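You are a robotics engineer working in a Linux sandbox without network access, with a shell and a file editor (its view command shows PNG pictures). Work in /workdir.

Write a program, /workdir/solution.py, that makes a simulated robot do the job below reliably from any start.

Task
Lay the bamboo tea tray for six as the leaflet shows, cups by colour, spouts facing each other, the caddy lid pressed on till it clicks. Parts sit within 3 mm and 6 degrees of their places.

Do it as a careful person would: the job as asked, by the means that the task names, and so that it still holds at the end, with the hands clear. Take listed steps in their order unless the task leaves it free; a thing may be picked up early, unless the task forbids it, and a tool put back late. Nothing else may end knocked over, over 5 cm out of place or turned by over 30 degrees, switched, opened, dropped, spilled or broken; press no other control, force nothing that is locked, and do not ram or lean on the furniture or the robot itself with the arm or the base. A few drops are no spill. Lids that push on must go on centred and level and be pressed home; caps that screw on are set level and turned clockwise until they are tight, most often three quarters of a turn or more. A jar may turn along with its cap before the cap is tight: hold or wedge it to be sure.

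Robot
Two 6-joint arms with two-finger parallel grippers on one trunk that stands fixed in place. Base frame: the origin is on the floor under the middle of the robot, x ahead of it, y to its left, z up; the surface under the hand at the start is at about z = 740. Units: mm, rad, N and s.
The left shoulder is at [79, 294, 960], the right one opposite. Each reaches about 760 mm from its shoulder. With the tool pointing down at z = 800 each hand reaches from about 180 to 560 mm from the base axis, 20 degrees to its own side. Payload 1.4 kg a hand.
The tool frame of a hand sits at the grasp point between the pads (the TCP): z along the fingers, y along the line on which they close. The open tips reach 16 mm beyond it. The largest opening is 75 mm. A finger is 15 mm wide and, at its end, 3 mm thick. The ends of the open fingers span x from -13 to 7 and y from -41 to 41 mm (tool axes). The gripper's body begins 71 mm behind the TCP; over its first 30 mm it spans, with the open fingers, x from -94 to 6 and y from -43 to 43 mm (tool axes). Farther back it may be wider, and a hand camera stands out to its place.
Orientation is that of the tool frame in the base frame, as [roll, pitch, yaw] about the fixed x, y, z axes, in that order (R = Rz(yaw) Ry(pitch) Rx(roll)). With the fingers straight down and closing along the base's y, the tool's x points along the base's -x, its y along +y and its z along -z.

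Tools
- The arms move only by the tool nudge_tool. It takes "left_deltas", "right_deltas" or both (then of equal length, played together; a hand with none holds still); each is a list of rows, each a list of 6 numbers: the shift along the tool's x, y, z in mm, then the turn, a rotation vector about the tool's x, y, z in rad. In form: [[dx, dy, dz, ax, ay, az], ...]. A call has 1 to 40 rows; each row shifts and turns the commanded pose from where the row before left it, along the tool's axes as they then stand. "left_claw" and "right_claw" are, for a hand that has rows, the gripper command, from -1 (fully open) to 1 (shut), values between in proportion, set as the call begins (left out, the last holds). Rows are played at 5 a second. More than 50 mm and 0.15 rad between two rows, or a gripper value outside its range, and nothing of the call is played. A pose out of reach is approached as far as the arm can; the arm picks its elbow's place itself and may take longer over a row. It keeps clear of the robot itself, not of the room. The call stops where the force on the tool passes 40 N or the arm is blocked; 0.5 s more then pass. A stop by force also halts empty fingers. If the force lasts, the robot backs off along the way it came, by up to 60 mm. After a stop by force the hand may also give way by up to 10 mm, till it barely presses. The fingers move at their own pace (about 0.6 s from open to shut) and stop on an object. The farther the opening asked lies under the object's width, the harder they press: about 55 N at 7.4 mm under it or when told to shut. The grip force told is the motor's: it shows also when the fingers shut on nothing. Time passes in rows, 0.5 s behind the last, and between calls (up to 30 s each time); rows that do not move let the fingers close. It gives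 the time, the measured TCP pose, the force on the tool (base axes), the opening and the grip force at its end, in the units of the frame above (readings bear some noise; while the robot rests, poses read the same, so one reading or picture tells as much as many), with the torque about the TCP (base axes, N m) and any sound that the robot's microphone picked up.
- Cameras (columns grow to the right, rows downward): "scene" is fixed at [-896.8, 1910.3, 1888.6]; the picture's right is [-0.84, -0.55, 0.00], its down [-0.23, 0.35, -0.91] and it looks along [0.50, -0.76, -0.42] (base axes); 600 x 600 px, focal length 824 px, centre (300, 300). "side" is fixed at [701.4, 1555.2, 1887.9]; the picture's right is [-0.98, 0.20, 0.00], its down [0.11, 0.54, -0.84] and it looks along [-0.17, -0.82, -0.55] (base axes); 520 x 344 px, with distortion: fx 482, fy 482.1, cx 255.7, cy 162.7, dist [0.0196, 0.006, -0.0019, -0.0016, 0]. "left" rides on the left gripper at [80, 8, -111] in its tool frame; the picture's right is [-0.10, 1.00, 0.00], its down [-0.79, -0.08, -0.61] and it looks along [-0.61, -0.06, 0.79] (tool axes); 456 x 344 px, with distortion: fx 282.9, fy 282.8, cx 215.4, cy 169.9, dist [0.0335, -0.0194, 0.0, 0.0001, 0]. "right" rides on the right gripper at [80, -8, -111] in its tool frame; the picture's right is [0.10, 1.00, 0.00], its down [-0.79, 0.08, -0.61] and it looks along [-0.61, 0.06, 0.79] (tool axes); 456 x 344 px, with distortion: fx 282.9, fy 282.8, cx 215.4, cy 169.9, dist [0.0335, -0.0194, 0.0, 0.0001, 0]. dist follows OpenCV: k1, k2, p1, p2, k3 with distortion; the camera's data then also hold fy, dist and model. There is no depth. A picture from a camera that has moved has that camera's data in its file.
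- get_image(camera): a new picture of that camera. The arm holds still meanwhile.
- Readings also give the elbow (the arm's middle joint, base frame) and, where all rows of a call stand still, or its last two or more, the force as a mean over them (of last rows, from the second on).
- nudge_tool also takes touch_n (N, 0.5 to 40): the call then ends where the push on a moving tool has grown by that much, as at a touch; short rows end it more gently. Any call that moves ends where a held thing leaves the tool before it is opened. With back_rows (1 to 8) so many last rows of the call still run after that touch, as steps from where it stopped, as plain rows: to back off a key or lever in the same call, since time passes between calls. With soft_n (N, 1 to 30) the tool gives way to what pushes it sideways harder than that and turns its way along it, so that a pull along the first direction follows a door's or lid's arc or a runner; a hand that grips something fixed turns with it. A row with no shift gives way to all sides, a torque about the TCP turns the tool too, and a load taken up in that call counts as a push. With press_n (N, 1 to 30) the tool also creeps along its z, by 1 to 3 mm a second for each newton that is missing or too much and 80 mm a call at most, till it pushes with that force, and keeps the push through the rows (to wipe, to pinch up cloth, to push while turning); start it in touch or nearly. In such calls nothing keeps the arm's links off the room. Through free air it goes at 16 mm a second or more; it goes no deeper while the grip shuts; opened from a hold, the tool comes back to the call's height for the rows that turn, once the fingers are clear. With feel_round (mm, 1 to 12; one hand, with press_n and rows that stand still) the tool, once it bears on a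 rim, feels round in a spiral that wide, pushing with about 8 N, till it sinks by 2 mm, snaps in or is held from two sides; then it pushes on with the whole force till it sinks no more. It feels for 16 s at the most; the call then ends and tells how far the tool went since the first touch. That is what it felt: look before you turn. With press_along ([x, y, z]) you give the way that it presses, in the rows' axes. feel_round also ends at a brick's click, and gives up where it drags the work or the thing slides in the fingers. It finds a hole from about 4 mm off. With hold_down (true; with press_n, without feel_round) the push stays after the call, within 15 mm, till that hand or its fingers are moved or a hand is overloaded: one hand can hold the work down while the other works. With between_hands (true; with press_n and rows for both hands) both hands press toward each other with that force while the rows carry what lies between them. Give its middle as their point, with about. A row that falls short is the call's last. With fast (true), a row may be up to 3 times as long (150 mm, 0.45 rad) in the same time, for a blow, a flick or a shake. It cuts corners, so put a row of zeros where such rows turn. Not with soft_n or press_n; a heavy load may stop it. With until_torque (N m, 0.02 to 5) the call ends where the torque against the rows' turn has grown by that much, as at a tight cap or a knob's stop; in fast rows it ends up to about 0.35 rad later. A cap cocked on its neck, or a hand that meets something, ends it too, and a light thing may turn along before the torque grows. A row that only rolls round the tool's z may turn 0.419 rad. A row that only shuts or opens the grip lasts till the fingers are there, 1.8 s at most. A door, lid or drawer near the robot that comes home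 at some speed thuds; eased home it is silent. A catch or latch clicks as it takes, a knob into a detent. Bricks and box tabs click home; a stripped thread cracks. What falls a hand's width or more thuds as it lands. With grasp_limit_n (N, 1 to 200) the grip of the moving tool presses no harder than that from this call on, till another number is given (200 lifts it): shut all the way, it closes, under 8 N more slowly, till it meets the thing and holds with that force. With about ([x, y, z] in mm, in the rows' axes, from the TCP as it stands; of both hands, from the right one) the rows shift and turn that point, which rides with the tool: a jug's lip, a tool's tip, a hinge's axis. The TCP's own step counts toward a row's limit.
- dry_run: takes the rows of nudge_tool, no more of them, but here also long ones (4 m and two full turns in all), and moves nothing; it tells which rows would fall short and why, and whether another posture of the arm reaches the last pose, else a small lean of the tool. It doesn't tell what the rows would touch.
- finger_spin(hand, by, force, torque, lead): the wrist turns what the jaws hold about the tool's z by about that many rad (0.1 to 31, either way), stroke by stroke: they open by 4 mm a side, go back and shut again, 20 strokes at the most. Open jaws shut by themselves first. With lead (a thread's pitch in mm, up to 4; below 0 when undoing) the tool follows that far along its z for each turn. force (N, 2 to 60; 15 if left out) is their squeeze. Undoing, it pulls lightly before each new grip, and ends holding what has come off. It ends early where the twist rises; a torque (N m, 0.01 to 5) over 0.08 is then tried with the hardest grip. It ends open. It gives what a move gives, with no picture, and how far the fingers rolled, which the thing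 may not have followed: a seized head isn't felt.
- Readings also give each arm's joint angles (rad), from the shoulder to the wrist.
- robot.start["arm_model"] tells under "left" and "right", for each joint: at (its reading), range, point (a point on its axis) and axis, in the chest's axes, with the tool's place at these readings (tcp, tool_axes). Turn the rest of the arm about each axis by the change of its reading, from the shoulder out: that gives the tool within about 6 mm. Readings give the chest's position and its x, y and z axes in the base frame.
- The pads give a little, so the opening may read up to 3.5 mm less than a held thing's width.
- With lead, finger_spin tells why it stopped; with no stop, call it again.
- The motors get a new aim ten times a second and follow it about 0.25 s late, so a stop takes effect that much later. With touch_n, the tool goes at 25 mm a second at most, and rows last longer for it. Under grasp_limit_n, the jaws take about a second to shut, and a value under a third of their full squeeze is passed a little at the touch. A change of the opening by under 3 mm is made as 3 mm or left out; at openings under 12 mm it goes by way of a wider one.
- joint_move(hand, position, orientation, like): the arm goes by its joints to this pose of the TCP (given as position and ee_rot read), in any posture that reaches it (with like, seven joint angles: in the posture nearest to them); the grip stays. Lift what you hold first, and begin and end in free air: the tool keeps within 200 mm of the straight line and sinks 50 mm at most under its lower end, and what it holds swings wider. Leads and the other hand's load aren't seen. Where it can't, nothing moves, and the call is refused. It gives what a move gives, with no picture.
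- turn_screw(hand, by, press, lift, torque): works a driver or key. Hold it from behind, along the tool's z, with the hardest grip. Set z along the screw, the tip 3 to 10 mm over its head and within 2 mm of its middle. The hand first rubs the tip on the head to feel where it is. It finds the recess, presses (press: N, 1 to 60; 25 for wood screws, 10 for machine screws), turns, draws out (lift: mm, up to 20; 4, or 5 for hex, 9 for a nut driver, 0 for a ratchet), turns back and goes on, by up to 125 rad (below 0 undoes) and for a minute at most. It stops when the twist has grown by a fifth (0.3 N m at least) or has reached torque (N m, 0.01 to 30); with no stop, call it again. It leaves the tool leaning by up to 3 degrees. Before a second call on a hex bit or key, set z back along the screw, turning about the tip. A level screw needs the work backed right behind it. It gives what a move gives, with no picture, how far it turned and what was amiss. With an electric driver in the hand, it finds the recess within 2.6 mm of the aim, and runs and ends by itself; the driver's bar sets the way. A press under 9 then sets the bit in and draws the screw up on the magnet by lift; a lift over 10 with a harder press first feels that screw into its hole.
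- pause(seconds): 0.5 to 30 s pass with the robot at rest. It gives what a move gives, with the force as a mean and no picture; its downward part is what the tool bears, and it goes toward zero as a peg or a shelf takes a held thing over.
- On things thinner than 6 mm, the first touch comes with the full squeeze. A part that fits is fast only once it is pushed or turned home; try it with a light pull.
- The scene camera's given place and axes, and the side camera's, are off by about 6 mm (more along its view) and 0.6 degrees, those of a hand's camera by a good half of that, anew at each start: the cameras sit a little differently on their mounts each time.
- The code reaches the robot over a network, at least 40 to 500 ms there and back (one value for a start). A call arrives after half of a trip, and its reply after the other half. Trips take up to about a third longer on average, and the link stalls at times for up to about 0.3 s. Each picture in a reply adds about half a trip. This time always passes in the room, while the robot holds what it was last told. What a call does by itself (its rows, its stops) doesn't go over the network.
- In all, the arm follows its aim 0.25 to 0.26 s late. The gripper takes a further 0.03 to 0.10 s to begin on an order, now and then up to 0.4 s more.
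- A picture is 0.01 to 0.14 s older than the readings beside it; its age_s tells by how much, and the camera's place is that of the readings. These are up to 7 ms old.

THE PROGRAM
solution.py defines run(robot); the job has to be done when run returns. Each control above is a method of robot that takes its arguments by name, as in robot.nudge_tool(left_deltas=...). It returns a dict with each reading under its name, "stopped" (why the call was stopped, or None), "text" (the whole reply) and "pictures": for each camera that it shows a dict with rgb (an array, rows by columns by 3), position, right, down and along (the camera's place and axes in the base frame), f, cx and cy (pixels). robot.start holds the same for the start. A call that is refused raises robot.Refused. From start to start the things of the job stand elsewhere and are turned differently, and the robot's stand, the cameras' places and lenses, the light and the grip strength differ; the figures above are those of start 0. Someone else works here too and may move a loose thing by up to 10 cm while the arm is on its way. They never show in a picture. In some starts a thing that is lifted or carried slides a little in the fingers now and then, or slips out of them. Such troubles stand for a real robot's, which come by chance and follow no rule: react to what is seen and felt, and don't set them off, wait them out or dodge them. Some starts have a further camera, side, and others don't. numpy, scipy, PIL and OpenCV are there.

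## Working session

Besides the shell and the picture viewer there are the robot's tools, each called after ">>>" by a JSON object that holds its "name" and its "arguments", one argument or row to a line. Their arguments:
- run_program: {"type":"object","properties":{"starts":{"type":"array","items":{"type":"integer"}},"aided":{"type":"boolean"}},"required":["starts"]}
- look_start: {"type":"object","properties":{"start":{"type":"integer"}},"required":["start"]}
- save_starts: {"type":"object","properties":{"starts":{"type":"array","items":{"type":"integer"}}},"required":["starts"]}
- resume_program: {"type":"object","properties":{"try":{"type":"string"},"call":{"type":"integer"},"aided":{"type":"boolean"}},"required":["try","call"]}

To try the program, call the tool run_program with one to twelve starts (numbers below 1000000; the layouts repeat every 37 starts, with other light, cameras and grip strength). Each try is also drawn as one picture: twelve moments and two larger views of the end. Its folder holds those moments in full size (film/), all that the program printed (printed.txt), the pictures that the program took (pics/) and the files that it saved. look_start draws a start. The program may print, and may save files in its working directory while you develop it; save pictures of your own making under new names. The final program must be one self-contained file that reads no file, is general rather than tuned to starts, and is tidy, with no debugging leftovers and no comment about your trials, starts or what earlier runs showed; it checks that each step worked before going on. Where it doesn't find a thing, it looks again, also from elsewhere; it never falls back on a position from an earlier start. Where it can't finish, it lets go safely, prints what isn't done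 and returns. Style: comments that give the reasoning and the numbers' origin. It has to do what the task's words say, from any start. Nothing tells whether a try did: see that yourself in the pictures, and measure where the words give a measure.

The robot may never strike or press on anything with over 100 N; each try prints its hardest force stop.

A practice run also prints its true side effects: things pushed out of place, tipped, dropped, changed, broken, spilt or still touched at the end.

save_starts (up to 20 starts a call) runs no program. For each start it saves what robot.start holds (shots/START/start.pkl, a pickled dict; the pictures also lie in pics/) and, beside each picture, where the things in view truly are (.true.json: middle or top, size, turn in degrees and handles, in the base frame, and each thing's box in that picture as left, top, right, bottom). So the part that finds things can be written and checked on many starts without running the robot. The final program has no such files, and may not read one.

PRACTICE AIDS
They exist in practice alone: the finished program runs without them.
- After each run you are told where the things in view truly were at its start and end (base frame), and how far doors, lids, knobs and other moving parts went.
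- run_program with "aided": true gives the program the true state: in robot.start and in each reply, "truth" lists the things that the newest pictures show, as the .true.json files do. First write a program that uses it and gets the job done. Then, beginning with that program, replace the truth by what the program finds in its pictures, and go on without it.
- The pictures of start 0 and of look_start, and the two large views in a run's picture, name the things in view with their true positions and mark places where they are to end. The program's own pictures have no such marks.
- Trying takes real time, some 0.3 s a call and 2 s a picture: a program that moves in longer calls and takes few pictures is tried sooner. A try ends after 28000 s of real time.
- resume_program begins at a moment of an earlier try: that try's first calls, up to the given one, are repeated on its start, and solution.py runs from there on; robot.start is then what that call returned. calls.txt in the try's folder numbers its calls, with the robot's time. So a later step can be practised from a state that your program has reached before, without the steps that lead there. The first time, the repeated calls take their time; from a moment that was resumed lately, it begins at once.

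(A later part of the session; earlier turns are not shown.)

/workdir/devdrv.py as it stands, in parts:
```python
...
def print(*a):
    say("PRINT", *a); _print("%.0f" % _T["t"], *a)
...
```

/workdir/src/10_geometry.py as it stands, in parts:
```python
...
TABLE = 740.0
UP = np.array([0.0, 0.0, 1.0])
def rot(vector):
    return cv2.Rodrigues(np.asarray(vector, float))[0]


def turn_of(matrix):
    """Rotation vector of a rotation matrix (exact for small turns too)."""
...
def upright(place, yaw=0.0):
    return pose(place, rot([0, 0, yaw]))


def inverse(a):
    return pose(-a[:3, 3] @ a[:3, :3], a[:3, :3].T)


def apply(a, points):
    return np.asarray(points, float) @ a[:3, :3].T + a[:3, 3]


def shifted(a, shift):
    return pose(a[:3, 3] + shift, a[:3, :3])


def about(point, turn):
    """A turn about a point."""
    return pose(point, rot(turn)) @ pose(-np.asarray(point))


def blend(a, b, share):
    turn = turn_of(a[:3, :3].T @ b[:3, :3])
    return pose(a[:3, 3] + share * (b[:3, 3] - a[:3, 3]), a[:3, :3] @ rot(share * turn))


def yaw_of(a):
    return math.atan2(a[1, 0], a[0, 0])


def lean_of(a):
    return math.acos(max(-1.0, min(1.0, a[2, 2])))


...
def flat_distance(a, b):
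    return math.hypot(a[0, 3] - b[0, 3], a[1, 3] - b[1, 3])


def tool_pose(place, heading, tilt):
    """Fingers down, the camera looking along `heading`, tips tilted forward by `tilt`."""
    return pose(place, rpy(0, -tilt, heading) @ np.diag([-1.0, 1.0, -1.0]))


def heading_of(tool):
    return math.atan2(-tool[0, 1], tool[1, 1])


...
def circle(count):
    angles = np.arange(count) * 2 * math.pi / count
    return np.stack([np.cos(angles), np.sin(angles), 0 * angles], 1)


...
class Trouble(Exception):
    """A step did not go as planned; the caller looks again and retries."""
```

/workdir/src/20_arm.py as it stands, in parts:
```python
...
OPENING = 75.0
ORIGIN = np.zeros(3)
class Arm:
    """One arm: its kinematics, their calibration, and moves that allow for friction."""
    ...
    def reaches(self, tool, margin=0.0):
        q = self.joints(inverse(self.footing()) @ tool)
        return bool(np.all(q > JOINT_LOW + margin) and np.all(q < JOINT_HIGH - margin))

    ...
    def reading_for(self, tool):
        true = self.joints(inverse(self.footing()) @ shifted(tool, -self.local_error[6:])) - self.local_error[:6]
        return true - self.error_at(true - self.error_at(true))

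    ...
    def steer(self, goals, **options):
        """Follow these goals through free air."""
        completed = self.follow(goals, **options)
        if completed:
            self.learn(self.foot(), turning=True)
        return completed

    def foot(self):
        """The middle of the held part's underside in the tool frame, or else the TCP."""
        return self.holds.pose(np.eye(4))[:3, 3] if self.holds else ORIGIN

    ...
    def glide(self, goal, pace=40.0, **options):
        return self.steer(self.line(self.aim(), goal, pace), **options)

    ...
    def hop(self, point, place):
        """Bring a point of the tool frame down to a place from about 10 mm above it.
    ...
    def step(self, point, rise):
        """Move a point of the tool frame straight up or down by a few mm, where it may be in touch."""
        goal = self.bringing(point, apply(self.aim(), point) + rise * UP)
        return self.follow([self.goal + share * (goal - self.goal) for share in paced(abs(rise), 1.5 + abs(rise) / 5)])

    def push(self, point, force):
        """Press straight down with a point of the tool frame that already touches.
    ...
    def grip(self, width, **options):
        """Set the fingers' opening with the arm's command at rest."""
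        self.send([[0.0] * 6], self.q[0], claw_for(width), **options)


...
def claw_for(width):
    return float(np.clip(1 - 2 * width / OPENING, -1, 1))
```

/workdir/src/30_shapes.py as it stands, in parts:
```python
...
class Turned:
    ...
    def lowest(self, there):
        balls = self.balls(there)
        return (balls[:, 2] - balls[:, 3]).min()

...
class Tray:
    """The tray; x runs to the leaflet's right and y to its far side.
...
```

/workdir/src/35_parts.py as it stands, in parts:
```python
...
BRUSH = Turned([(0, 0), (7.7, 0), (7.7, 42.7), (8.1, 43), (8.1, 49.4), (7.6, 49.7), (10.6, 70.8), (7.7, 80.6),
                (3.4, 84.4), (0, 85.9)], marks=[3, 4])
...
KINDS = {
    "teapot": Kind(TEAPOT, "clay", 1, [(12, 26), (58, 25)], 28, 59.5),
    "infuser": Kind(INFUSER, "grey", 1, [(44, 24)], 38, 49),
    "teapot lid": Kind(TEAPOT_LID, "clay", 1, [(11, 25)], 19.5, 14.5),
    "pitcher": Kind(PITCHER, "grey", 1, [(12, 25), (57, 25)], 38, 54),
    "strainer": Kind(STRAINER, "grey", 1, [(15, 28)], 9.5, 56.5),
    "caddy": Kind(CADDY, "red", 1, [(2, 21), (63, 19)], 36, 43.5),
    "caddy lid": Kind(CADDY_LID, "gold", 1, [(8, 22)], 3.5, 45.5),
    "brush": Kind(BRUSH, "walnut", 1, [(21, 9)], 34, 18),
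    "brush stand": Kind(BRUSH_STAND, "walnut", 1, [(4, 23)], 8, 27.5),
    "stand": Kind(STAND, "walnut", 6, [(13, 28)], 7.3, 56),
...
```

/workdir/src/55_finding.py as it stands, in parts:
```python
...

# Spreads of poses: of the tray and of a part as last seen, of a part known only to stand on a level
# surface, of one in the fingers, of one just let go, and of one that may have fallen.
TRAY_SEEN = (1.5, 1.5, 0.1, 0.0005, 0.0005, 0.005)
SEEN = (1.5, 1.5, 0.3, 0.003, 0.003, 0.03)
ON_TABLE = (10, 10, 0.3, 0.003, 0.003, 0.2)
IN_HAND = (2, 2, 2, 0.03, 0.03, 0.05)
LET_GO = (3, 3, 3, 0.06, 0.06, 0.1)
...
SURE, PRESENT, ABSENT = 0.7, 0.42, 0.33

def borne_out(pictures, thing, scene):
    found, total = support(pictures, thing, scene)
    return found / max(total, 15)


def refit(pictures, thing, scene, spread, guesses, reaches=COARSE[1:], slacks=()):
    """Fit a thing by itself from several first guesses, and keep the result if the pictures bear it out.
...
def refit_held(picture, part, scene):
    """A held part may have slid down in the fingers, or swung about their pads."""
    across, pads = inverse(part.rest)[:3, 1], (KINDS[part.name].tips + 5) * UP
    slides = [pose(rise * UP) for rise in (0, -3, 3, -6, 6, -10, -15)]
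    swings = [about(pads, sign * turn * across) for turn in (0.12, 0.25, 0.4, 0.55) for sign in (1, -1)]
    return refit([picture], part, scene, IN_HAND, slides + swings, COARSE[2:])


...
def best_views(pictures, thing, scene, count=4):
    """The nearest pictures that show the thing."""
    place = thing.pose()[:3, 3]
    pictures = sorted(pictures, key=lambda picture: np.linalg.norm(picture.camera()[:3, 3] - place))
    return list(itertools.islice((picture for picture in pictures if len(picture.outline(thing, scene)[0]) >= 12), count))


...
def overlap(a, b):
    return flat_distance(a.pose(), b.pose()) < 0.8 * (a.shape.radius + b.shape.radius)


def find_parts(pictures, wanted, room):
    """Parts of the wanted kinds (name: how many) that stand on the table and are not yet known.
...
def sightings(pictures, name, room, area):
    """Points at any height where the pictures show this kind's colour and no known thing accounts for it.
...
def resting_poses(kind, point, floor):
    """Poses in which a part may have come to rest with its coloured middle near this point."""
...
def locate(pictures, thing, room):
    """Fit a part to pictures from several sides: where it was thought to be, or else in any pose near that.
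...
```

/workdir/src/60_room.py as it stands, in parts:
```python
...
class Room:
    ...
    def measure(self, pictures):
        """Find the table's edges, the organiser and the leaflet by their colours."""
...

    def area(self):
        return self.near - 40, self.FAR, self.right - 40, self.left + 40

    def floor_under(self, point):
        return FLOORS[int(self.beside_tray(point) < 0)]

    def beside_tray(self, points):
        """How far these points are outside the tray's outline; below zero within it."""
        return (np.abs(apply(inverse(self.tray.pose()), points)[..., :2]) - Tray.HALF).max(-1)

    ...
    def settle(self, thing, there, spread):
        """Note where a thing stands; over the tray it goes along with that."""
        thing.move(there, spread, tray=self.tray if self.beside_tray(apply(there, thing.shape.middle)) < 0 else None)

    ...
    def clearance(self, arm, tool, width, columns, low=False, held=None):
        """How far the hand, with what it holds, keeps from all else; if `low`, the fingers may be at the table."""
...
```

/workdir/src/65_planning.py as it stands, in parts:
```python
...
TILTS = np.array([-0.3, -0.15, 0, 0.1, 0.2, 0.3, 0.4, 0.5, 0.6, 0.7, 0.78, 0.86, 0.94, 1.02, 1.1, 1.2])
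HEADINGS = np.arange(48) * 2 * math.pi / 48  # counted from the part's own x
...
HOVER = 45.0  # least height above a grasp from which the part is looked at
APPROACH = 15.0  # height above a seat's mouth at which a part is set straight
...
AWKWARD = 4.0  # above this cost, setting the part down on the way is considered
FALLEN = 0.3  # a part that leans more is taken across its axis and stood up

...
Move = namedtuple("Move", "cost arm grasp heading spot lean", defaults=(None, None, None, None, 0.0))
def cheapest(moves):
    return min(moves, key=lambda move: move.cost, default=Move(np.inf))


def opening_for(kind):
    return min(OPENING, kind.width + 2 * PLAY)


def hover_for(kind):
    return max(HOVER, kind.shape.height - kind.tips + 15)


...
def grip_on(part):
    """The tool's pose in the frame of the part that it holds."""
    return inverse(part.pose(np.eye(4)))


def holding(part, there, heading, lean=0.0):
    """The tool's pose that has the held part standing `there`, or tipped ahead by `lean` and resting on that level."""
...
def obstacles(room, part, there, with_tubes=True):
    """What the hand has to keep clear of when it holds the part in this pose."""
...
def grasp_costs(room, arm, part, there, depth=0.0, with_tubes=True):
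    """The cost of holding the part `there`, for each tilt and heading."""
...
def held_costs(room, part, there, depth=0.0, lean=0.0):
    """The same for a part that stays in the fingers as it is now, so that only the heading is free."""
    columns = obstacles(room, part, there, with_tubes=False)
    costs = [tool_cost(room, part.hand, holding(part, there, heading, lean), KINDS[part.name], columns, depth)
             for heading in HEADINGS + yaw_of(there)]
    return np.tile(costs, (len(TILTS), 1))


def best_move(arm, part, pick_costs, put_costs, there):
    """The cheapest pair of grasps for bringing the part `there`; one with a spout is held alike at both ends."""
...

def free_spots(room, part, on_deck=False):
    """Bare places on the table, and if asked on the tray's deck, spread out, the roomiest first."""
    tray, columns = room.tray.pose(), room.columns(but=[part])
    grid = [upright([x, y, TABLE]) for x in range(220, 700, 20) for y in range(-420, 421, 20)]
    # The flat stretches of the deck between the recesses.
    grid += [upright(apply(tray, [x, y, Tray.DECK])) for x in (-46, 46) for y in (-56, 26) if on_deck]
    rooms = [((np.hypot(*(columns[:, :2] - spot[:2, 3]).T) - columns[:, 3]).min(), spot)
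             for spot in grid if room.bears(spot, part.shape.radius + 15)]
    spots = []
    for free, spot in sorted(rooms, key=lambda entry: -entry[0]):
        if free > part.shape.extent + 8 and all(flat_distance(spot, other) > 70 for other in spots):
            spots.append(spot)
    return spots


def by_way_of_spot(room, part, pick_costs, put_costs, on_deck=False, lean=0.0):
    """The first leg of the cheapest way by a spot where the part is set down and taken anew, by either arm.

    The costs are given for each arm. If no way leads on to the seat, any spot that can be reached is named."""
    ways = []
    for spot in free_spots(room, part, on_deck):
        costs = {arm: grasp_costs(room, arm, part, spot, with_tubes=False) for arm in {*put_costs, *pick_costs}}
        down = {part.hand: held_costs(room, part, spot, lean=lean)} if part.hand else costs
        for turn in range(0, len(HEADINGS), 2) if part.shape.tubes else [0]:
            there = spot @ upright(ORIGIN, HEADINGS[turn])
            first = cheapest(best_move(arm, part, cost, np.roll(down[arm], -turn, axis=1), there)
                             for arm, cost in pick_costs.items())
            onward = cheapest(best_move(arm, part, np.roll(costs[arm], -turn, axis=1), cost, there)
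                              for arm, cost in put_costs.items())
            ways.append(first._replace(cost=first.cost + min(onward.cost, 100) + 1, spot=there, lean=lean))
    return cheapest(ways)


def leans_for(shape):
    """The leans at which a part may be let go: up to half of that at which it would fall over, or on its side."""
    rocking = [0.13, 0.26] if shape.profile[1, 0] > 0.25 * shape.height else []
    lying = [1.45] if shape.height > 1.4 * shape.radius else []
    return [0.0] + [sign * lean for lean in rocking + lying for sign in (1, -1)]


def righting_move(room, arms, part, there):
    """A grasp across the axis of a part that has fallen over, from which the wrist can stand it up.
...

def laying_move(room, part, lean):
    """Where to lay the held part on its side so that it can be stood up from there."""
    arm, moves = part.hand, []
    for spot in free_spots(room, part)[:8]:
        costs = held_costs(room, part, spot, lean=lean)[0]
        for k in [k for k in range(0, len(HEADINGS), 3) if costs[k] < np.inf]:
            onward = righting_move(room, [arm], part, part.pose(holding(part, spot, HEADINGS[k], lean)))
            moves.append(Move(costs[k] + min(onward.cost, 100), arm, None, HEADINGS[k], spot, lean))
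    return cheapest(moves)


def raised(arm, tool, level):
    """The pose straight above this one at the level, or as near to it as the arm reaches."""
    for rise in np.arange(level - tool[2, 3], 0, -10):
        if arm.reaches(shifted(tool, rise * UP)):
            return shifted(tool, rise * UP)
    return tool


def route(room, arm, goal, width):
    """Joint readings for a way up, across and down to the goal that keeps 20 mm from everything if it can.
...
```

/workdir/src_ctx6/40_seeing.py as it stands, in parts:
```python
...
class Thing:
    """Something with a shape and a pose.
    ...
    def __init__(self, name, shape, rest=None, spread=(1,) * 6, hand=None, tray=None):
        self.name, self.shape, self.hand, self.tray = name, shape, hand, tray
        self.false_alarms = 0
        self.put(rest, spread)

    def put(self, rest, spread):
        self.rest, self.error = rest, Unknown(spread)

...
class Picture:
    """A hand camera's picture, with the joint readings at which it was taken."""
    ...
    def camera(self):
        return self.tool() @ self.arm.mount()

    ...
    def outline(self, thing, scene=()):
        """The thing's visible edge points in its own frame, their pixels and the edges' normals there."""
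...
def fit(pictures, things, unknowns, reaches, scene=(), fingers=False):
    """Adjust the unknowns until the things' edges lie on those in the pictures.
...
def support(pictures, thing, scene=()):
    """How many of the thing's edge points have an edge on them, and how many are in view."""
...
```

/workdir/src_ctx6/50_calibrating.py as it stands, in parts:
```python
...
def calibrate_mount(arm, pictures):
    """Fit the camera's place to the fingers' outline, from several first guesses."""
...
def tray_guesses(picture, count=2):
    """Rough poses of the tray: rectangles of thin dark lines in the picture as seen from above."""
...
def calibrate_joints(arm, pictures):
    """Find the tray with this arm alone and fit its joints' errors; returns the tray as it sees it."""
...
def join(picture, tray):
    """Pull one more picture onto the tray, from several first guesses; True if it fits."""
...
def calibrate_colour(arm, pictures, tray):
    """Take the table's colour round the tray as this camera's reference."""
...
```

```bash
cd /workdir && cat > src/70_watching.py <<'EOF'
# ---------------------------------------------------------------------------
# Keeping track: the first survey, a look before each step, and the search for what has gone.
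# ---------------------------------------------------------------------------

# Views for the left arm (place, heading, tilt, opening), mirrored for the right one. The first show the
# tray from differing postures, the others the table beside it; shut fingers hide other strips than open ones.
SURVEY = [((300, 140, 965), -0.55, 0.05, 75), ((340, -30, 900), -0.25, 0.3, 75), ((440, 130, 920), -1.3, 0.1, 75),
          ((520, 190, 915), 0.9, 0.2, 13), ((480, 290, 920), 0.0, 0.25, 13), ((320, 320, 970), 0.0, 0.05, 13),
          ((310, 190, 960), 1.25, 0.0, 13), ((430, 370, 930), 0.0, 0.1, 75), ((250, 370, 950), 0.0, -0.1, 75)]
# Places whose wide views cover the table, in the order of a round.
ROUND = [(x, y * sign, TABLE) for sign in (1, -1) for x, y in
         ((300, 200), (300, 420), (480, 440), (650, 400), (620, 200), (450, 220), (450 + 150 * sign, 0))]
# Ways to look at a place, the best first: the hand's tilt, and by what factor it then stands farther off.
OUTLOOKS = (0.2, 1), (0, 1), (0.45, 1.1), (0.55, 1.45), (0.7, 1.8), (-0.25, 1)
CLOSE, WIDE = 260.0, 370.0  # distances of the camera; even from close by the fingertips are above all things
# The arms work lower down than they were calibrated, where their model errs by some mm more.
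AT_WORK = Picture.SLACK * [1, 1, 1, 1.5, 1.5, 1.5, 30, 15, 15]


def viewpoints(room, arm, place, distance):
    """Poses from which this hand sees a place, straight on and from both sides, each with a rank (0 is best)."""
    bearing, columns, found = math.atan2(*(place - arm.base)[1::-1]), room.columns(), []
    # The line of sight passes short of the fingertips, or of what they hold.
    slant, distance = (0.24, distance + 60) if arm.holds else (0.44, distance)
    eye = distance * np.array([math.sin(slant), 0, -math.cos(slant)])
    for heading in (bearing, bearing + 0.8, bearing - 0.8):
        for rank, (tilt, farther) in enumerate(OUTLOOKS):
            tool = tool_pose(place, heading, tilt) @ pose(farther * eye - arm.told_mount[:3, 3])
            if arm.reaches(tool) and room.clearance(arm, tool, OPENING, columns, held=arm.holds) > 15:
                found.append((rank + 2 * bool(arm.holds), tool))
                break
    return found


class Watcher:
    """Knows where everything is, and moves the hands about among it."""

    def __init__(self, robot):
        self.robot, self.arms = robot, [Arm(robot, "left"), Arm(robot, "right")]
        self.room = None
        self.lost = []  # parts that have gone and are yet to be searched for: their names and last places

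    def picture(self, arm):
        return Picture(arm, self.robot.get_image(camera=arm.name)["pictures"][arm.name])

    def survey(self):
        """Calibrate both arms and find the tray and the parts; False if the pictures don't agree."""
        self.room, pictures, trays = None, [], []
        views = {arm: [self.picture(arm)] for arm in self.arms}
        self.arms[1].glide(self.arms[1].park)
        for arm in self.arms:
            for (x, y, z), heading, tilt, width in SURVEY:
                arm.glide(tool_pose([x, y * arm.sign, z], heading * arm.sign, tilt), claw=claw_for(width))
                views[arm].append(self.picture(arm))
            arm.glide(arm.park)
            calibrate_mount(arm, views[arm])
            trays.append(calibrate_joints(arm, views[arm]))
            pictures += views[arm]
        if any(seen is None for seen in trays) or flat_distance(*trays) > 25:
            return False
        # Each arm's errors are bent until it sees the tray midway between the two findings.
        common = upright((trays[0][:3, 3] + trays[1][:3, 3]) / 2, yaw_of(blend(*trays, 0.5)))
        tray = Thing("tray", Tray())
        for arm, seen in zip(self.arms, trays):
            tray.put(seen, (0.1, 0.1, 0.1, 0.0005, 0.0005, 0.0005))
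            offset = inverse(seen) @ common
            tray.error.mean = np.concatenate([offset[:3, 3], turn_of(offset[:3, :3])])
            fit(views[arm], [tray], [tray.error, arm.joint_error] + [one.slack for one in views[arm]], (6, 6, 4, 3))
            calibrate_colour(arm, views[arm], tray)
        tray.put(common, TRAY_SPREAD)
        self.room = Room(tray)
        self.adjust(pictures, FINE)
        # A tray that was moved meanwhile leaves some pictures at odds with the rest.
        if any(total > 100 and found < PRESENT * total for found, total in (support([one], tray) for one in pictures)):
            return False
        self.room.measure(pictures)
        for _ in range(2):
            if self.find_missing(pictures):
                self.adjust(pictures, COARSE[2:])
        for thing in self.room.things:
            if not thing.tray:
                thing.put(thing.pose(), TRAY_SEEN if thing is tray else SEEN)
        self.lost = [(name, None) for name, count in self.missing().items() for _ in range(count)]
        return True

    def adjust(self, pictures, reaches):
        """Fit all things and both arms' errors to all pictures at once."""
        things = self.room.things
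        unknowns = [thing.error for thing in things] + [picture.slack for picture in pictures]
        unknowns += [error for arm in self.arms for error in (arm.joint_error, arm.mount_error)]
        fit(pictures, things, unknowns, reaches, things, fingers=True)

    def missing(self):
        counts = {name: kind.count - len(self.room.named(name)) for name, kind in KINDS.items()}
        return {name: count for name, count in counts.items() if count}

    def brush_places(self):
        """Little of the brush differs from the table in colour, so it is looked for in its stand first."""
        return [shifted(stand.pose(), 5 * UP) for stand in self.room.named("brush stand") if "brush" in self.missing()]

    def find_missing(self, pictures):
        """Add the missing parts that these pictures show standing on the table, and return them."""
        room, known = self.room, len(self.room.things)
        wanted = {name: count for name, count in self.missing().items() if name != "brush"}
        room.things += find_parts(pictures, wanted, room) if wanted else []
        for place in self.brush_places():
            brush = Thing("brush", BRUSH, place, (1.5, 1.5, 0.5, 0.04, 0.04, 0.1))
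            views = best_views(pictures, brush, room.things)
            fit(views, [brush], [brush.error], FINE, room.things)
            if borne_out(views, brush, room.things) > 0.3:
                room.things.append(brush)
        return room.things[known:]

    def look(self, arm, focus=None):
        """Take a picture and bring up to date where the hand is, how it holds its part, and all in view.

        Only the `focus` is followed if it has moved by more than a few mm; other things are then put in doubt."""
        picture, scene, held = self.picture(arm), self.room.things, arm.holds
        slack, verdicts = picture.slack, {}
        slack.value, slack.spread = arm.local_error.copy(), AT_WORK
        if held:
            verdicts[held] = borne_out([picture], held, scene) > SURE or refit_held(picture, held, scene)
        in_view = [thing for thing in scene if not thing.hand and len(picture.outline(thing, scene)[0]) >= 12]
        fit([picture], in_view, [slack], COARSE[1:], scene)
        if np.linalg.norm((picture.tool() - arm.tool())[:3, 3]) > 9:  # more than the arm errs by: a thing has moved
            slack.value = arm.local_error.copy()
        if focus:
            spread = np.maximum(focus.error.spread, ON_TABLE if lean_of(focus.pose()) < FALLEN else 0)
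            verdicts[focus] = refit([picture], focus, scene, spread, [pose()] + [pose(6 * way) for way in circle(4)])
        in_view = [thing for thing in in_view + [held] if thing and verdicts.get(thing, True)]
        before = {thing: thing.error.value.copy() for thing in in_view}
        fit([picture], in_view, [slack] + [thing.error for thing in in_view], FINE, scene)
        arm.local_error = slack.value
        for thing in in_view:
            found, total = support([picture], thing, scene)
            near = np.linalg.norm(picture.camera()[:3, 3] - thing.pose()[:3, 3]) < 400 or thing is self.room.tray
            if found < ABSENT * total:
                thing.error.value = before[thing]
            if (near and total >= 40 and not ABSENT * total < found < PRESENT * total
                    and thing.false_alarms < 3 and thing.name != "holder"):
                verdicts.setdefault(thing, found > PRESENT * total)
        for thing, there in verdicts.items():
            thing.doubted = not there
        return picture

    def check(self, arm, focus=None, base=None):
        """Look, and break off the step if something is not where it was.

        With a part in the hand, only that part, the tray and the `base` that it is to go on matter."""
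        self.look(arm, focus)
        if arm.holds and arm.holds.doubted:
            arm.grip(0)
            self.went(arm, True)
        for thing in (arm.holds, self.room.tray, base) if arm.holds else self.room.things:
            if thing and thing.doubted:
                raise Trouble("the " + thing.name + " is not where it was")

    def travel(self, arm, goal, width=None):
        """Park the other arm and move this one to a pose, setting the opening of its empty fingers."""
        for other in self.arms:
            if other is not arm and flat_distance(other.tool(), other.park) > 25:
                self.drive(other, other.park)
        self.drive(arm, goal, width)

    def drive(self, arm, goal, width=None):
        if flat_distance(arm.tool(), goal) > 60:
            arm.local_error = np.zeros(9)  # it held for the old posture only
        options = {} if width is None or arm.holds else {"claw": claw_for(width)}
        width = max(arm.width, width) if options else arm.width
        self.went(arm, arm.steer(route(self.room, arm, goal, width), **options))

    def went(self, arm, completed):
        """Check a move: that the part is still in the fingers, and that nothing stopped the arm."""
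        part = arm.holds
        if part and not completed:
            arm.grip(0)  # gives empty fingers the time to shut
        if part and arm.width < KINDS[part.name].width / 3:
            there = part.pose()
            fall = max(part.shape.lowest(there) - self.room.top_under(there[:3, 3]), 0)
            self.room.settle(part, shifted(there, -fall * UP), LET_GO)
            arm.holds, part.doubted = None, True
            raise Trouble("the " + part.name + " slipped out of the fingers")
        if not completed:
            raise Trouble("the " + arm.name + " arm was stopped")

    def views_of(self, place, distance, count=1):
        """Look at a place from up to three sides, with the hand that sees it best."""
        place = np.maximum(place, [-np.inf, -np.inf, TABLE + 25])
        options = {arm: viewpoints(self.room, arm, place, distance)[:count] for arm in self.arms}
        arm = max(self.arms, key=lambda arm: (sum(10 - rank for rank, _ in options[arm]), arm.sign * place[1]))
        pictures = []
        for _, tool in options[arm]:
            self.travel(arm, tool, OPENING)
            pictures.append(self.look(arm))
        return pictures

    def relocate_tray(self):
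        """Find the tray anew; what lies on it has gone along."""
        tray, before = self.room.tray, self.room.tray.pose()
        for offset in np.vstack([ORIGIN, 80 * circle(4)]):
            for picture in self.views_of(before[:3, 3] + offset, WIDE):
                picture.slack.value, picture.arm.local_error = np.zeros(9), np.zeros(9)
                guesses = [pose()] + [inverse(tray.pose()) @ guess for guess in tray_guesses(picture, 3)]
                if refit([picture], tray, self.room.things, TRAY_SPREAD, guesses):
                    tray.false_alarms += flat_distance(before, tray.pose()) < 5
                    for thing in self.room.things:
                        thing.doubted &= not (thing is tray or thing.tray is tray and thing.error.spread[2] < 1)
                    return
        raise Trouble("the tray can't be found")

    def examine(self, part):
        """Look at a part from three sides and note how it stands or lies; False if it isn't there."""
        room, known, before = self.room, self.room.things, part.pose()
        room.things = [thing for thing in known if thing is not part]
        try:
            pictures = self.views_of(apply(before, part.shape.middle), CLOSE, 3)
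            if room.tray.doubted:
                raise Trouble("the tray is not where it was")
        except Trouble:
            room.things = known
            raise
        if (not pictures or not locate(pictures, part, room)
                or any(np.linalg.norm((other.pose() - part.pose())[:3, 3]) < 8 for other in room.named(part.name))):
            return False
        there, spread = part.pose(), LYING
        for level in (TABLE, TABLE + Tray.FLOOR, TABLE + Tray.DECK):
            if abs(there[2, 3] - level) < 2.9 and lean_of(there) * part.shape.ball < 2.5:
                there, spread = upright([*apply(there, part.shape.middle)[:2], level], yaw_of(there)), SEEN
        room.settle(part, there, spread)
        room.things.append(part)
        part.doubted = False
        part.false_alarms += np.linalg.norm((there - before)[:3, 3]) < 3
        return True

    def search(self, name, last_place=None):
        """Look for a missing part, round its last place first and then all over the table; True if it is found."""
        room, kind, pictures, tried = self.room, KINDS[name], [], []
        if name == "brush" and any(self.examine(Thing(name, BRUSH, place, LET_GO)) for place in self.brush_places()):
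            return True
        places = ROUND if last_place is None else [*last_place + 90 * circle(4), *ROUND]
        for number, place in enumerate(places, 1):
            pictures += self.views_of(place, WIDE)
            for score, point in sightings(pictures, name, room, room.area())[:5] if pictures else []:
                # Faint traces of the colour are followed up only when nothing better has turned up.
                if (score > 0.3 or number == len(places)) and all(math.dist(point[:2], one) > 30 for one in tried):
                    tried.append(point[:2])
                    guess = resting_poses(kind, point, room.floor_under(point))[0]
                    if self.examine(Thing(name, kind.shape, guess, LET_GO)):
                        return True
        return False

    def clear_doubts(self):
        """Find out about all that is in doubt, from the bottom up, and then search for what has gone."""
        room = self.room
        for _ in range(30):
            doubted = [thing for thing in room.standing() if thing.doubted]
            if room.tray.doubted:
                self.relocate_tray()
            elif doubted:
                part = min(doubted, key=lambda thing: thing.pose()[2, 3])
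                last_place = part.pose()[:3, 3]
                if not self.examine(part):
                    self.lost.append((part.name, last_place))
            elif self.lost:
                if self.lost[-1][0] in self.missing():
                    self.search(*self.lost[-1])
                self.lost.pop()
            else:
                return


EOF
cat > src/80_handling.py <<'EOF'
# ---------------------------------------------------------------------------
# Handling: taking a part, setting it down or into its seat, pressing the caddy's lid home.
# ---------------------------------------------------------------------------

SQUEEZE = 35  # N; ample for the heaviest part, and still gentle to the thin ones
OVERSHOOT = 2.0  # a part is lowered this much too far, which the soft arm turns into under 1 N
HOP_HEIGHT = 4.5  # over a seat's mouth; the arm scatters by 1.2 mm in height
NEAR_ENOUGH = 2.4  # the task's 3 mm, less what a picture may err by
FINGERTIPS = np.array([2.0, 0.0, 16.6])


class Seat:
    """Where a part belongs: a place on the tray, or a height in the part of the seat `under` it.

    The part goes in by `depth` and has `play` to each side."""

    def __init__(self, tray, name, place, depth, play, under=None, yaw=0.0):
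        self.tray, self.name, self.rest, self.under = tray, name, upright(place, yaw), under
        self.depth, self.play = depth, play
        self.part, self.tries = None, 0

    def base(self):
        return self.under and self.under.part

    def nominal(self):
        return (self.under.nominal() if self.under else self.tray.pose()) @ self.rest

    def pose(self):
        return self.base().pose() @ self.rest if self.base() else self.nominal()

    def askew(self, part):
        """By how much a part with a spout is turned from its direction."""
        return abs(yaw_of(inverse(self.nominal()) @ part.pose())) if part.shape.tubes else 0.0

    def takes(self, part, leniency=1.0):
        """Whether the part is down in this seat, within the task's 3 mm and 6 degrees."""
        there, place = part.pose(), self.pose()
        errors = [flat_distance(there, place) / 2.8, abs(there[2, 3] - place[2, 3]) / min(self.depth / 2, 3.5),
                  lean_of(there) / 0.11, self.askew(part) / 0.09]
        return part.name == self.name and not part.hand and max(errors) < leniency

    def blocked_by(self, part):
        """Whether this part lies in the seat or too close to it."""
        place, columns = self.pose(), part.shape.columns(part.pose())
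        apart = np.hypot(*(columns[:, :2] - place[:2, 3]).T) - columns[:, 3] - KINDS[self.name].shape.radius
        return bool(((apart < 12) & (columns[:, 2] > place[2, 3])).any())

    def aim(self, misses, heading):
        """How far off the seat's middle, as the pictures show it, to aim the part's foot.

        At first only by enough that errors don't add up in a stack. After `misses`, at which the part met the rim,
        it is where the part is likeliest to enter: pictures err more along the camera's heading than across it."""
        if not misses:
            back = (self.nominal() - self.pose())[:3, 3] * [1, 1, 0]
            length = np.linalg.norm(back) + 1e-9
            return back / length * np.clip(length + self.play - NEAR_ENOUGH, 0, self.play) / 2
        errors = np.mgrid[-3:3.1:0.3, -3:3.1:0.3, :1].reshape(3, -1).T
        places = errors @ rot([0, 0, heading]).T

        def enters(offset, blur):
            return 1 / (1 + np.exp((np.hypot(*(places - offset).T[:2]) - self.play) / blur))

        odds = (1 + ((errors / [0.7, 0.4, 1]) ** 2).sum(1) / 4) ** -3
        for miss in misses:
            odds *= 1.02 - enters(miss, 0.15)
        return max(places, key=lambda place: odds @ enters(place, 0.3))


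class Handler(Watcher):
    def __init__(self, robot):
        super().__init__(robot)
        self.failed = []  # (part, move) of moves that have not worked

    def give_up(self, part, move, reason):
        """A part in doubt is looked at closely, or else set down and taken anew."""
        self.failed.append((part, move))
        part.doubted = True
        raise Trouble(reason)

    @contextlib.contextmanager
    def then_rising(self, arm):
        """However the work down there ends, the hand goes straight up from it, slowly at first."""
        try:
            yield
        finally:
            start = arm.aim()
            top = raised(arm, start, start[2, 3] + HOVER)
            self.went(arm, arm.steer([arm.reading_for(blend(start, top, share))
                                      for share in (0.05, 0.14, 0.3, 0.52, 0.78, 0.95, 1)]))

    def home_in(self, arm, point, place):
        """Bring a point of the tool frame to a place in free air, as the readings tell it."""
        for _ in range(3):
            self.went(arm, arm.hop(point, place))
            if math.dist(apply(arm.tool(), point)[:2], place[:2]) < 1.5:
                break

    def lower(self, arm, point, level, stride=4.0):
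        """Lower a point of the tool frame to a level for as long as it follows; returns its height over that.

        The force readings are too rough to tell a touch. The command gets at most
        `stride` ahead of the point instead, which presses with a third of a newton for each mm."""
        height, lag = apply(arm.tool(), point)[2] - level, 0.0
        while height > 0.8 and lag < 0.68 * stride:
            drop = min(stride - lag, max(0.75 * height, min(height, 3)))
            self.went(arm, arm.step(point, -drop))
            sunk = height - (apply(arm.tool(), point)[2] - level)
            height, lag = height - sunk, drop - sunk + lag * (sunk < 0.7 * drop)
        return height

    def pick(self, part, move):
        arm, kind, planned = move.arm, KINDS[part.name], part.pose()
        pads = (kind.tips + 5) * UP
        self.travel(arm, raised(arm, move.grasp, move.grasp[2, 3] + hover_for(kind)), opening_for(kind))
        self.check(arm, part)
        shift = apply(part.pose(), pads) - apply(planned, pads)
        if np.linalg.norm(shift) > 6 or (part.shape.tubes and abs(yaw_of(inverse(planned) @ part.pose())) > 0.12):
            raise Trouble("the " + part.name + " has been moved")
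        grasp = shifted(move.grasp, shift)
        clear = part.shape.columns(part.pose())[:, 2].max() + 3 - apply(grasp, FINGERTIPS)[2]
        with self.then_rising(arm):
            self.home_in(arm, ORIGIN, grasp[:3, 3] + clear * UP)
            if self.lower(arm, ORIGIN, grasp[2, 3], 12) > 4:
                self.give_up(part, move, "a finger has met something")
            arm.grip(0, grasp_limit_n=SQUEEZE)
            if abs(arm.width - kind.width) > 6:
                arm.grip(opening_for(kind))
                self.give_up(part, move, "the fingers have missed the " + part.name)
            # Shutting has centred the part between the pads and laid it along them.
            tool, there = arm.tool(), part.pose()
            across, axis, middle = tool[:3, 1], there[:3, 2], apply(there, pads)
            there = about(middle, (axis @ across) * np.cross(across, axis)) @ there
            part.move(shifted(there, ((tool[:3, 3] - middle) @ across) * across), IN_HAND, hand=arm)
            arm.holds, part.false_alarms = part, 0

    def approach(self, arm, tool, height):
        """Glide to a height above this pose, unless the way the part now sits in the fingers rules it out."""
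        part, above = arm.holds, shifted(tool, height * UP)
        columns = obstacles(self.room, part, part.pose(tool), with_tubes=False)
        if (not arm.reaches(tool, -0.04) or not arm.reaches(above, -0.04)
                or self.room.clearance(arm, shifted(tool, 2 * UP), arm.width, columns, low=True) < 0):
            raise Trouble("the " + part.name + " has shifted in the fingers")
        self.went(arm, arm.glide(above, 15))

    def let_go(self, arm):
        part, arm.holds = arm.holds, None
        self.room.settle(part, part.pose(), LET_GO)
        arm.grip(min(OPENING, arm.width + 12))

    def verify(self, arm, part, place, play):
        """Look whether a part stands at its place, and put it in doubt if not.

        One picture hardly tells how far off a slim part is, so the test is whether
        it shows the part at the place about as well as in the pose that fits best."""
        picture = self.look(arm, part)
        scene, lean = [thing for thing in self.room.things if thing is not part], 0.005 * part.shape.height / part.shape.radius
        standing = Thing(part.name, part.shape, upright(place, yaw_of(part.pose())), (play / 2, play / 2, 0.8, lean, lean, 0.03))
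        fit([picture], [standing], [standing.error], (6,) + FINE, scene)
        part.doubted |= borne_out([picture], standing, scene) < 0.8 * borne_out([picture], part, scene)
        if not part.doubted:
            self.room.settle(part, standing.pose(), SEEN)

    def set_down(self, part, move):
        """Set the held part down on a free spot; by feel alone if it isn't clear how it sits in the fingers."""
        arm = move.arm
        self.travel(arm, shifted(holding(part, move.spot, move.heading, move.lean), 2 * APPROACH * UP))
        self.look(arm)
        if self.room.tray.doubted:
            raise Trouble("the tray is not where it was")
        tool, doubt = holding(part, move.spot, move.heading, move.lean), 20 * part.doubted
        self.approach(arm, tool, APPROACH + doubt)
        with self.then_rising(arm):
            if self.lower(arm, ORIGIN, tool[2, 3] - OVERSHOOT) > OVERSHOOT + 6 + doubt:
                self.give_up(part, move, "something is in the way of the " + part.name)
            self.let_go(arm)
        if move.lean or doubt:
            part.doubted = True
        else:
            self.verify(arm, part, [*part.pose()[:2, 3], move.spot[2, 3]], 6)
            there = part.pose()
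            part.doubted |= abs(there[2, 3] - move.spot[2, 3]) > 3
            self.room.settle(part, upright([*there[:2, 3], move.spot[2, 3]], yaw_of(there)), SEEN)

    def line_up(self, arm, seat, heading, aim):
        """Hop until a picture shows the held part straight and just over the seat's mouth."""
        part = arm.holds
        for attempt in range(12):
            mouth, patience = shifted(seat.pose(), aim + seat.depth * UP), 1 + attempt / 8
            height = part.pose()[2, 3] - mouth[2, 3]
            straight = max(lean_of(part.pose()) / 0.025, seat.askew(part) / 0.035) < patience
            if attempt and height > HOP_HEIGHT + 7:
                self.lost += [(name, mouth[:3, 3]) for name in self.missing()]
                raise Trouble("something is in the way of the " + part.name)
            if attempt and straight and flat_distance(part.pose(), mouth) < max(0.6, 0.45 * seat.play) + 0.1 * (attempt - 1):
                break
            if part.shape.tubes:
                heading = yaw_of(seat.nominal()) + heading_of(grip_on(part))
            if not straight or height > APPROACH:
                self.approach(arm, holding(part, shifted(seat.pose(), aim), heading), seat.depth + APPROACH)
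                self.check(arm, base=seat.base())
            self.went(arm, arm.hop(arm.foot(), seat.pose()[:3, 3] + aim + (seat.depth + HOP_HEIGHT) * UP))
            self.check(arm, base=seat.base())

    def insert(self, part, move, seat):
        """Lower the held part into its seat and let go; where it meets the rim, it is lifted and aimed anew."""
        arm, misses = move.arm, []
        down = min(seat.depth / 2, 7)  # in a deep seat the fingertips may meet the rim a little sooner
        self.travel(arm, shifted(holding(part, seat.pose(), move.heading), (seat.depth + 2 * APPROACH) * UP))
        self.check(arm, base=seat.base())
        with self.then_rising(arm):
            for attempt in range(7):
                self.line_up(arm, seat, move.heading, seat.aim(misses, move.heading))
                level = seat.pose()[2, 3] - OVERSHOOT
                if down < self.lower(arm, arm.foot(), level) - OVERSHOOT < seat.depth - 4:
                    self.lower(arm, arm.foot(), level, 10)  # it is well inside, and only rubs
                self.check(arm, base=seat.base())
                offset = (part.pose() - seat.pose())[:3, 3]
                if offset[2] > down:
                    misses.append(offset)
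                elif seat.askew(part) < 0.06 and flat_distance(part.pose(), seat.nominal()) < NEAR_ENOUGH + 0.25 * attempt:
                    self.let_go(arm)
                    break
                self.went(arm, arm.step(arm.foot(), seat.depth + 10 - offset[2]))
            else:
                self.give_up(part, move, "the " + part.name + " does not go into its seat")
        self.verify(arm, part, seat.pose()[:3, 3], seat.play)
        part.doubted |= not seat.takes(part)

    def press(self, seat):
        """Push on the lid's middle with the shut fingertips, step by step harder; True if it has clicked."""
        lid, clicked = seat.part, False
        costs = {arm: grasp_costs(self.room, arm, lid, lid.pose()) for arm in self.arms}
        move = cheapest(best_move(arm, lid, cost, cost, lid.pose()) for arm, cost in costs.items())
        arm = move.arm

        def top(height):
            return apply(lid.pose(), lid.shape.height * UP) + height * UP

        self.travel(arm, pose(top(30), move.grasp[:3, :3]) @ pose(-FINGERTIPS), 0)
        self.check(arm, lid)
        with self.then_rising(arm):
            self.home_in(arm, FINGERTIPS, top(6))
            self.lower(arm, FINGERTIPS, top(-3)[2])
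            for force in range(4, 37, 4):  # push fits take up to 30 N, and the robot stops at 40
                completed = arm.push(FINGERTIPS, force)
                home = clicked  # one step after the click, the lid is surely home
                clicked = clicked or "snap" in arm.heard or "click" in arm.heard
                if home or not completed:
                    break
            if completed:
                arm.push(FINGERTIPS, force / 2)
                arm.push(FINGERTIPS, 0)
        lid.doubted = not clicked
        return clicked


EOF
cat > src/90_job.py <<'EOF'
# ---------------------------------------------------------------------------
# The job, in the leaflet's order.
# ---------------------------------------------------------------------------

LID_TRAVEL = 1.5  # the caddy's lid rests this much higher until it has clicked
TRIES = 14  # moves for the sake of one seat before it is passed over
SETBACKS = 40  # troubles in all before the job is given up


def leaflet_seats(tray):
    """The seats in the order of the steps. Heights, depths and plays follow from the parts' shapes."""
    seat, sunk = functools.partial(Seat, tray), Tray.DECK - Tray.FLOOR
    recesses = [(x, y, Tray.FLOOR) for x, y, _ in Tray.RECESSES]
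    teapot = seat("teapot", recesses[0], sunk, 2.2)
    infuser = seat("infuser", 19.5 * UP, 42.4, 2.0, teapot)
    teapot_lid = seat("teapot lid", 36.9 * UP, 7.4, 2.1, infuser)
    pitcher = seat("pitcher", recesses[1], sunk, 1.9, yaw=math.pi)  # its spout faces the teapot's
    strainer = seat("strainer", 49 * UP, 9, 2.0, pitcher)
    caddy = seat("caddy", recesses[2], sunk, 1.45)
    caddy_lid = seat("caddy lid", (54 + LID_TRAVEL) * UP, 9.8 - LID_TRAVEL, 1.0, caddy)
    brush = seat("brush", (*Tray.HOLDER, Tray.FLOOR), 21.1, 0.85)
    stands = [seat("stand", recess, sunk, 1.75) for recess in recesses[3:]]
    colours = "green", "white", "blue", "blue", "green", "white"  # the middle row, then the near one, from the left
    cups = [seat(colour + " cup", 11.2 * UP, 4.8, 2.3, stand) for colour, stand in zip(colours, stands)]
    return [teapot, infuser, teapot_lid, pitcher, strainer, caddy, caddy_lid, brush, *stands, *cups]


class Job(Handler):
    def __init__(self, robot):
        super().__init__(robot)
        self.seats, self.clicked, self.setbacks = [], False, 0

    def loose_parts(self):
        """The parts that are not in a seat yet; the brush's stand is no part of the set and stays where it is."""
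        seated = [seat.part for seat in self.seats]
        return [thing for thing in self.room.things[2:] if thing not in seated and thing.name != "brush stand"]

    def pick_costs(self, part):
        """For each arm, the costs of taking the part; one that is held stays in that grasp."""
        if part.hand:
            costs = np.full((len(TILTS), len(HEADINGS)), np.inf)
            costs[:, np.cos(HEADINGS - heading_of(grip_on(part))).argmax()] = 0
            return {part.hand: costs}
        costs = {arm: grasp_costs(self.room, arm, part, part.pose()) for arm in self.arms}
        for move in [move for other, move in self.failed if other is part and move.grasp is not None]:
            costs[move.arm] += 1.5 * (np.cos(HEADINGS + yaw_of(part.pose()) - heading_of(move.grasp)) > 0.9)
        return costs

    def put_costs(self, seat):
        part = Thing(seat.name, KINDS[seat.name].shape)
        return {arm: grasp_costs(self.room, arm, part, seat.pose(), seat.depth) for arm in self.arms}

    def choose(self, seat):
        """A part for this seat, such that the other seats of its kind can be served too; None if there is none."""
        parts = [part for part in self.loose_parts() if part.name == seat.name]
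        parts = [part for part in parts if part.tray] or parts
        if len(parts) < 2:
            return next(iter(parts), None)
        others = [other for other in self.seats if other.name == seat.name and not other.part and other is not seat]
        seats, costs = [seat] + others[:len(parts) - 1], {}
        puts = {one: self.put_costs(one) for one in seats}
        for part in parts:
            picks = self.pick_costs(part) if lean_of(part.pose()) < FALLEN else {}
            for one in seats:
                move = cheapest(best_move(arm, part, cost, puts[one][arm], one.pose()) for arm, cost in picks.items())
                costs[part, one] = min(move.cost, 2 * AWKWARD) * (1.01 if one is seat else 1)  # the awkward ones last
        return min(itertools.permutations(parts, len(seats)), key=lambda order: sum(map(costs.get, zip(order, seats))))[0]

    def plan(self, part, seat=None):
        """The next move for bringing a part to a seat, or only out of the way; its cost is infinite if there is none."""
        room = self.room
        if not part.hand and lean_of(part.pose()) > FALLEN:
            return righting_move(room, self.arms, part, part.pose())
        picks, puts, move = self.pick_costs(part), self.put_costs(seat) if seat else {}, Move(np.inf)
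        if seat and not part.doubted:
            direct = {part.hand: held_costs(room, part, seat.pose(), seat.depth)} if part.hand else puts
            move = cheapest(best_move(arm, part, cost, direct[arm], seat.pose()) for arm, cost in picks.items())
        if move.cost > AWKWARD:
            spots = [spot for spot in free_spots(room, part, on_deck=bool(seat))
                     if all(old.spot is None or flat_distance(spot, old.spot) > 50 for _, old in self.failed)]
            for lean in leans_for(part.shape) if part.hand and move.cost == np.inf else [0.0]:
                move = cheapest([move, laying_move(room, part, spots, lean) if abs(lean) > 1
                                 else by_way_of_spot(room, part, spots, picks, puts, lean)])
                if move.cost < np.inf:
                    break
        return Move(np.inf) if seat and not part.hand and move.cost > DEAD_END else move

    def serve(self, seat):
        """Make one move for this seat's sake; False if there is none to make."""
        loose = self.loose_parts()
        blockers = [part for part in loose if not part.hand and seat.blocked_by(part)]
        part = next((part for part in loose if part.hand), None)
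        if not part:
            part = blockers[0] if blockers else self.choose(seat)
            if not part:
                return seat.name in self.missing() and self.search(seat.name)
            # Whatever lies on it comes off first.
            part = max((other for other in loose if overlap(other, part)),
                       key=lambda other: apply(other.pose(), other.shape.middle)[2])
        move = self.plan(part, seat if part.name == seat.name and set(blockers) <= {part} else None)
        if move.cost == np.inf:
            return False
        if not part.hand:
            self.pick(part, move)
        if move.spot is not None:
            self.set_down(part, move)
        elif move.heading is not None:
            self.insert(part, move, seat)
        return True

    def take_stock(self):
        """Clear up all doubts, and note which seats are filled."""
        self.clear_doubts()
        for seat in self.seats:
            supported = seat.base() or not seat.under
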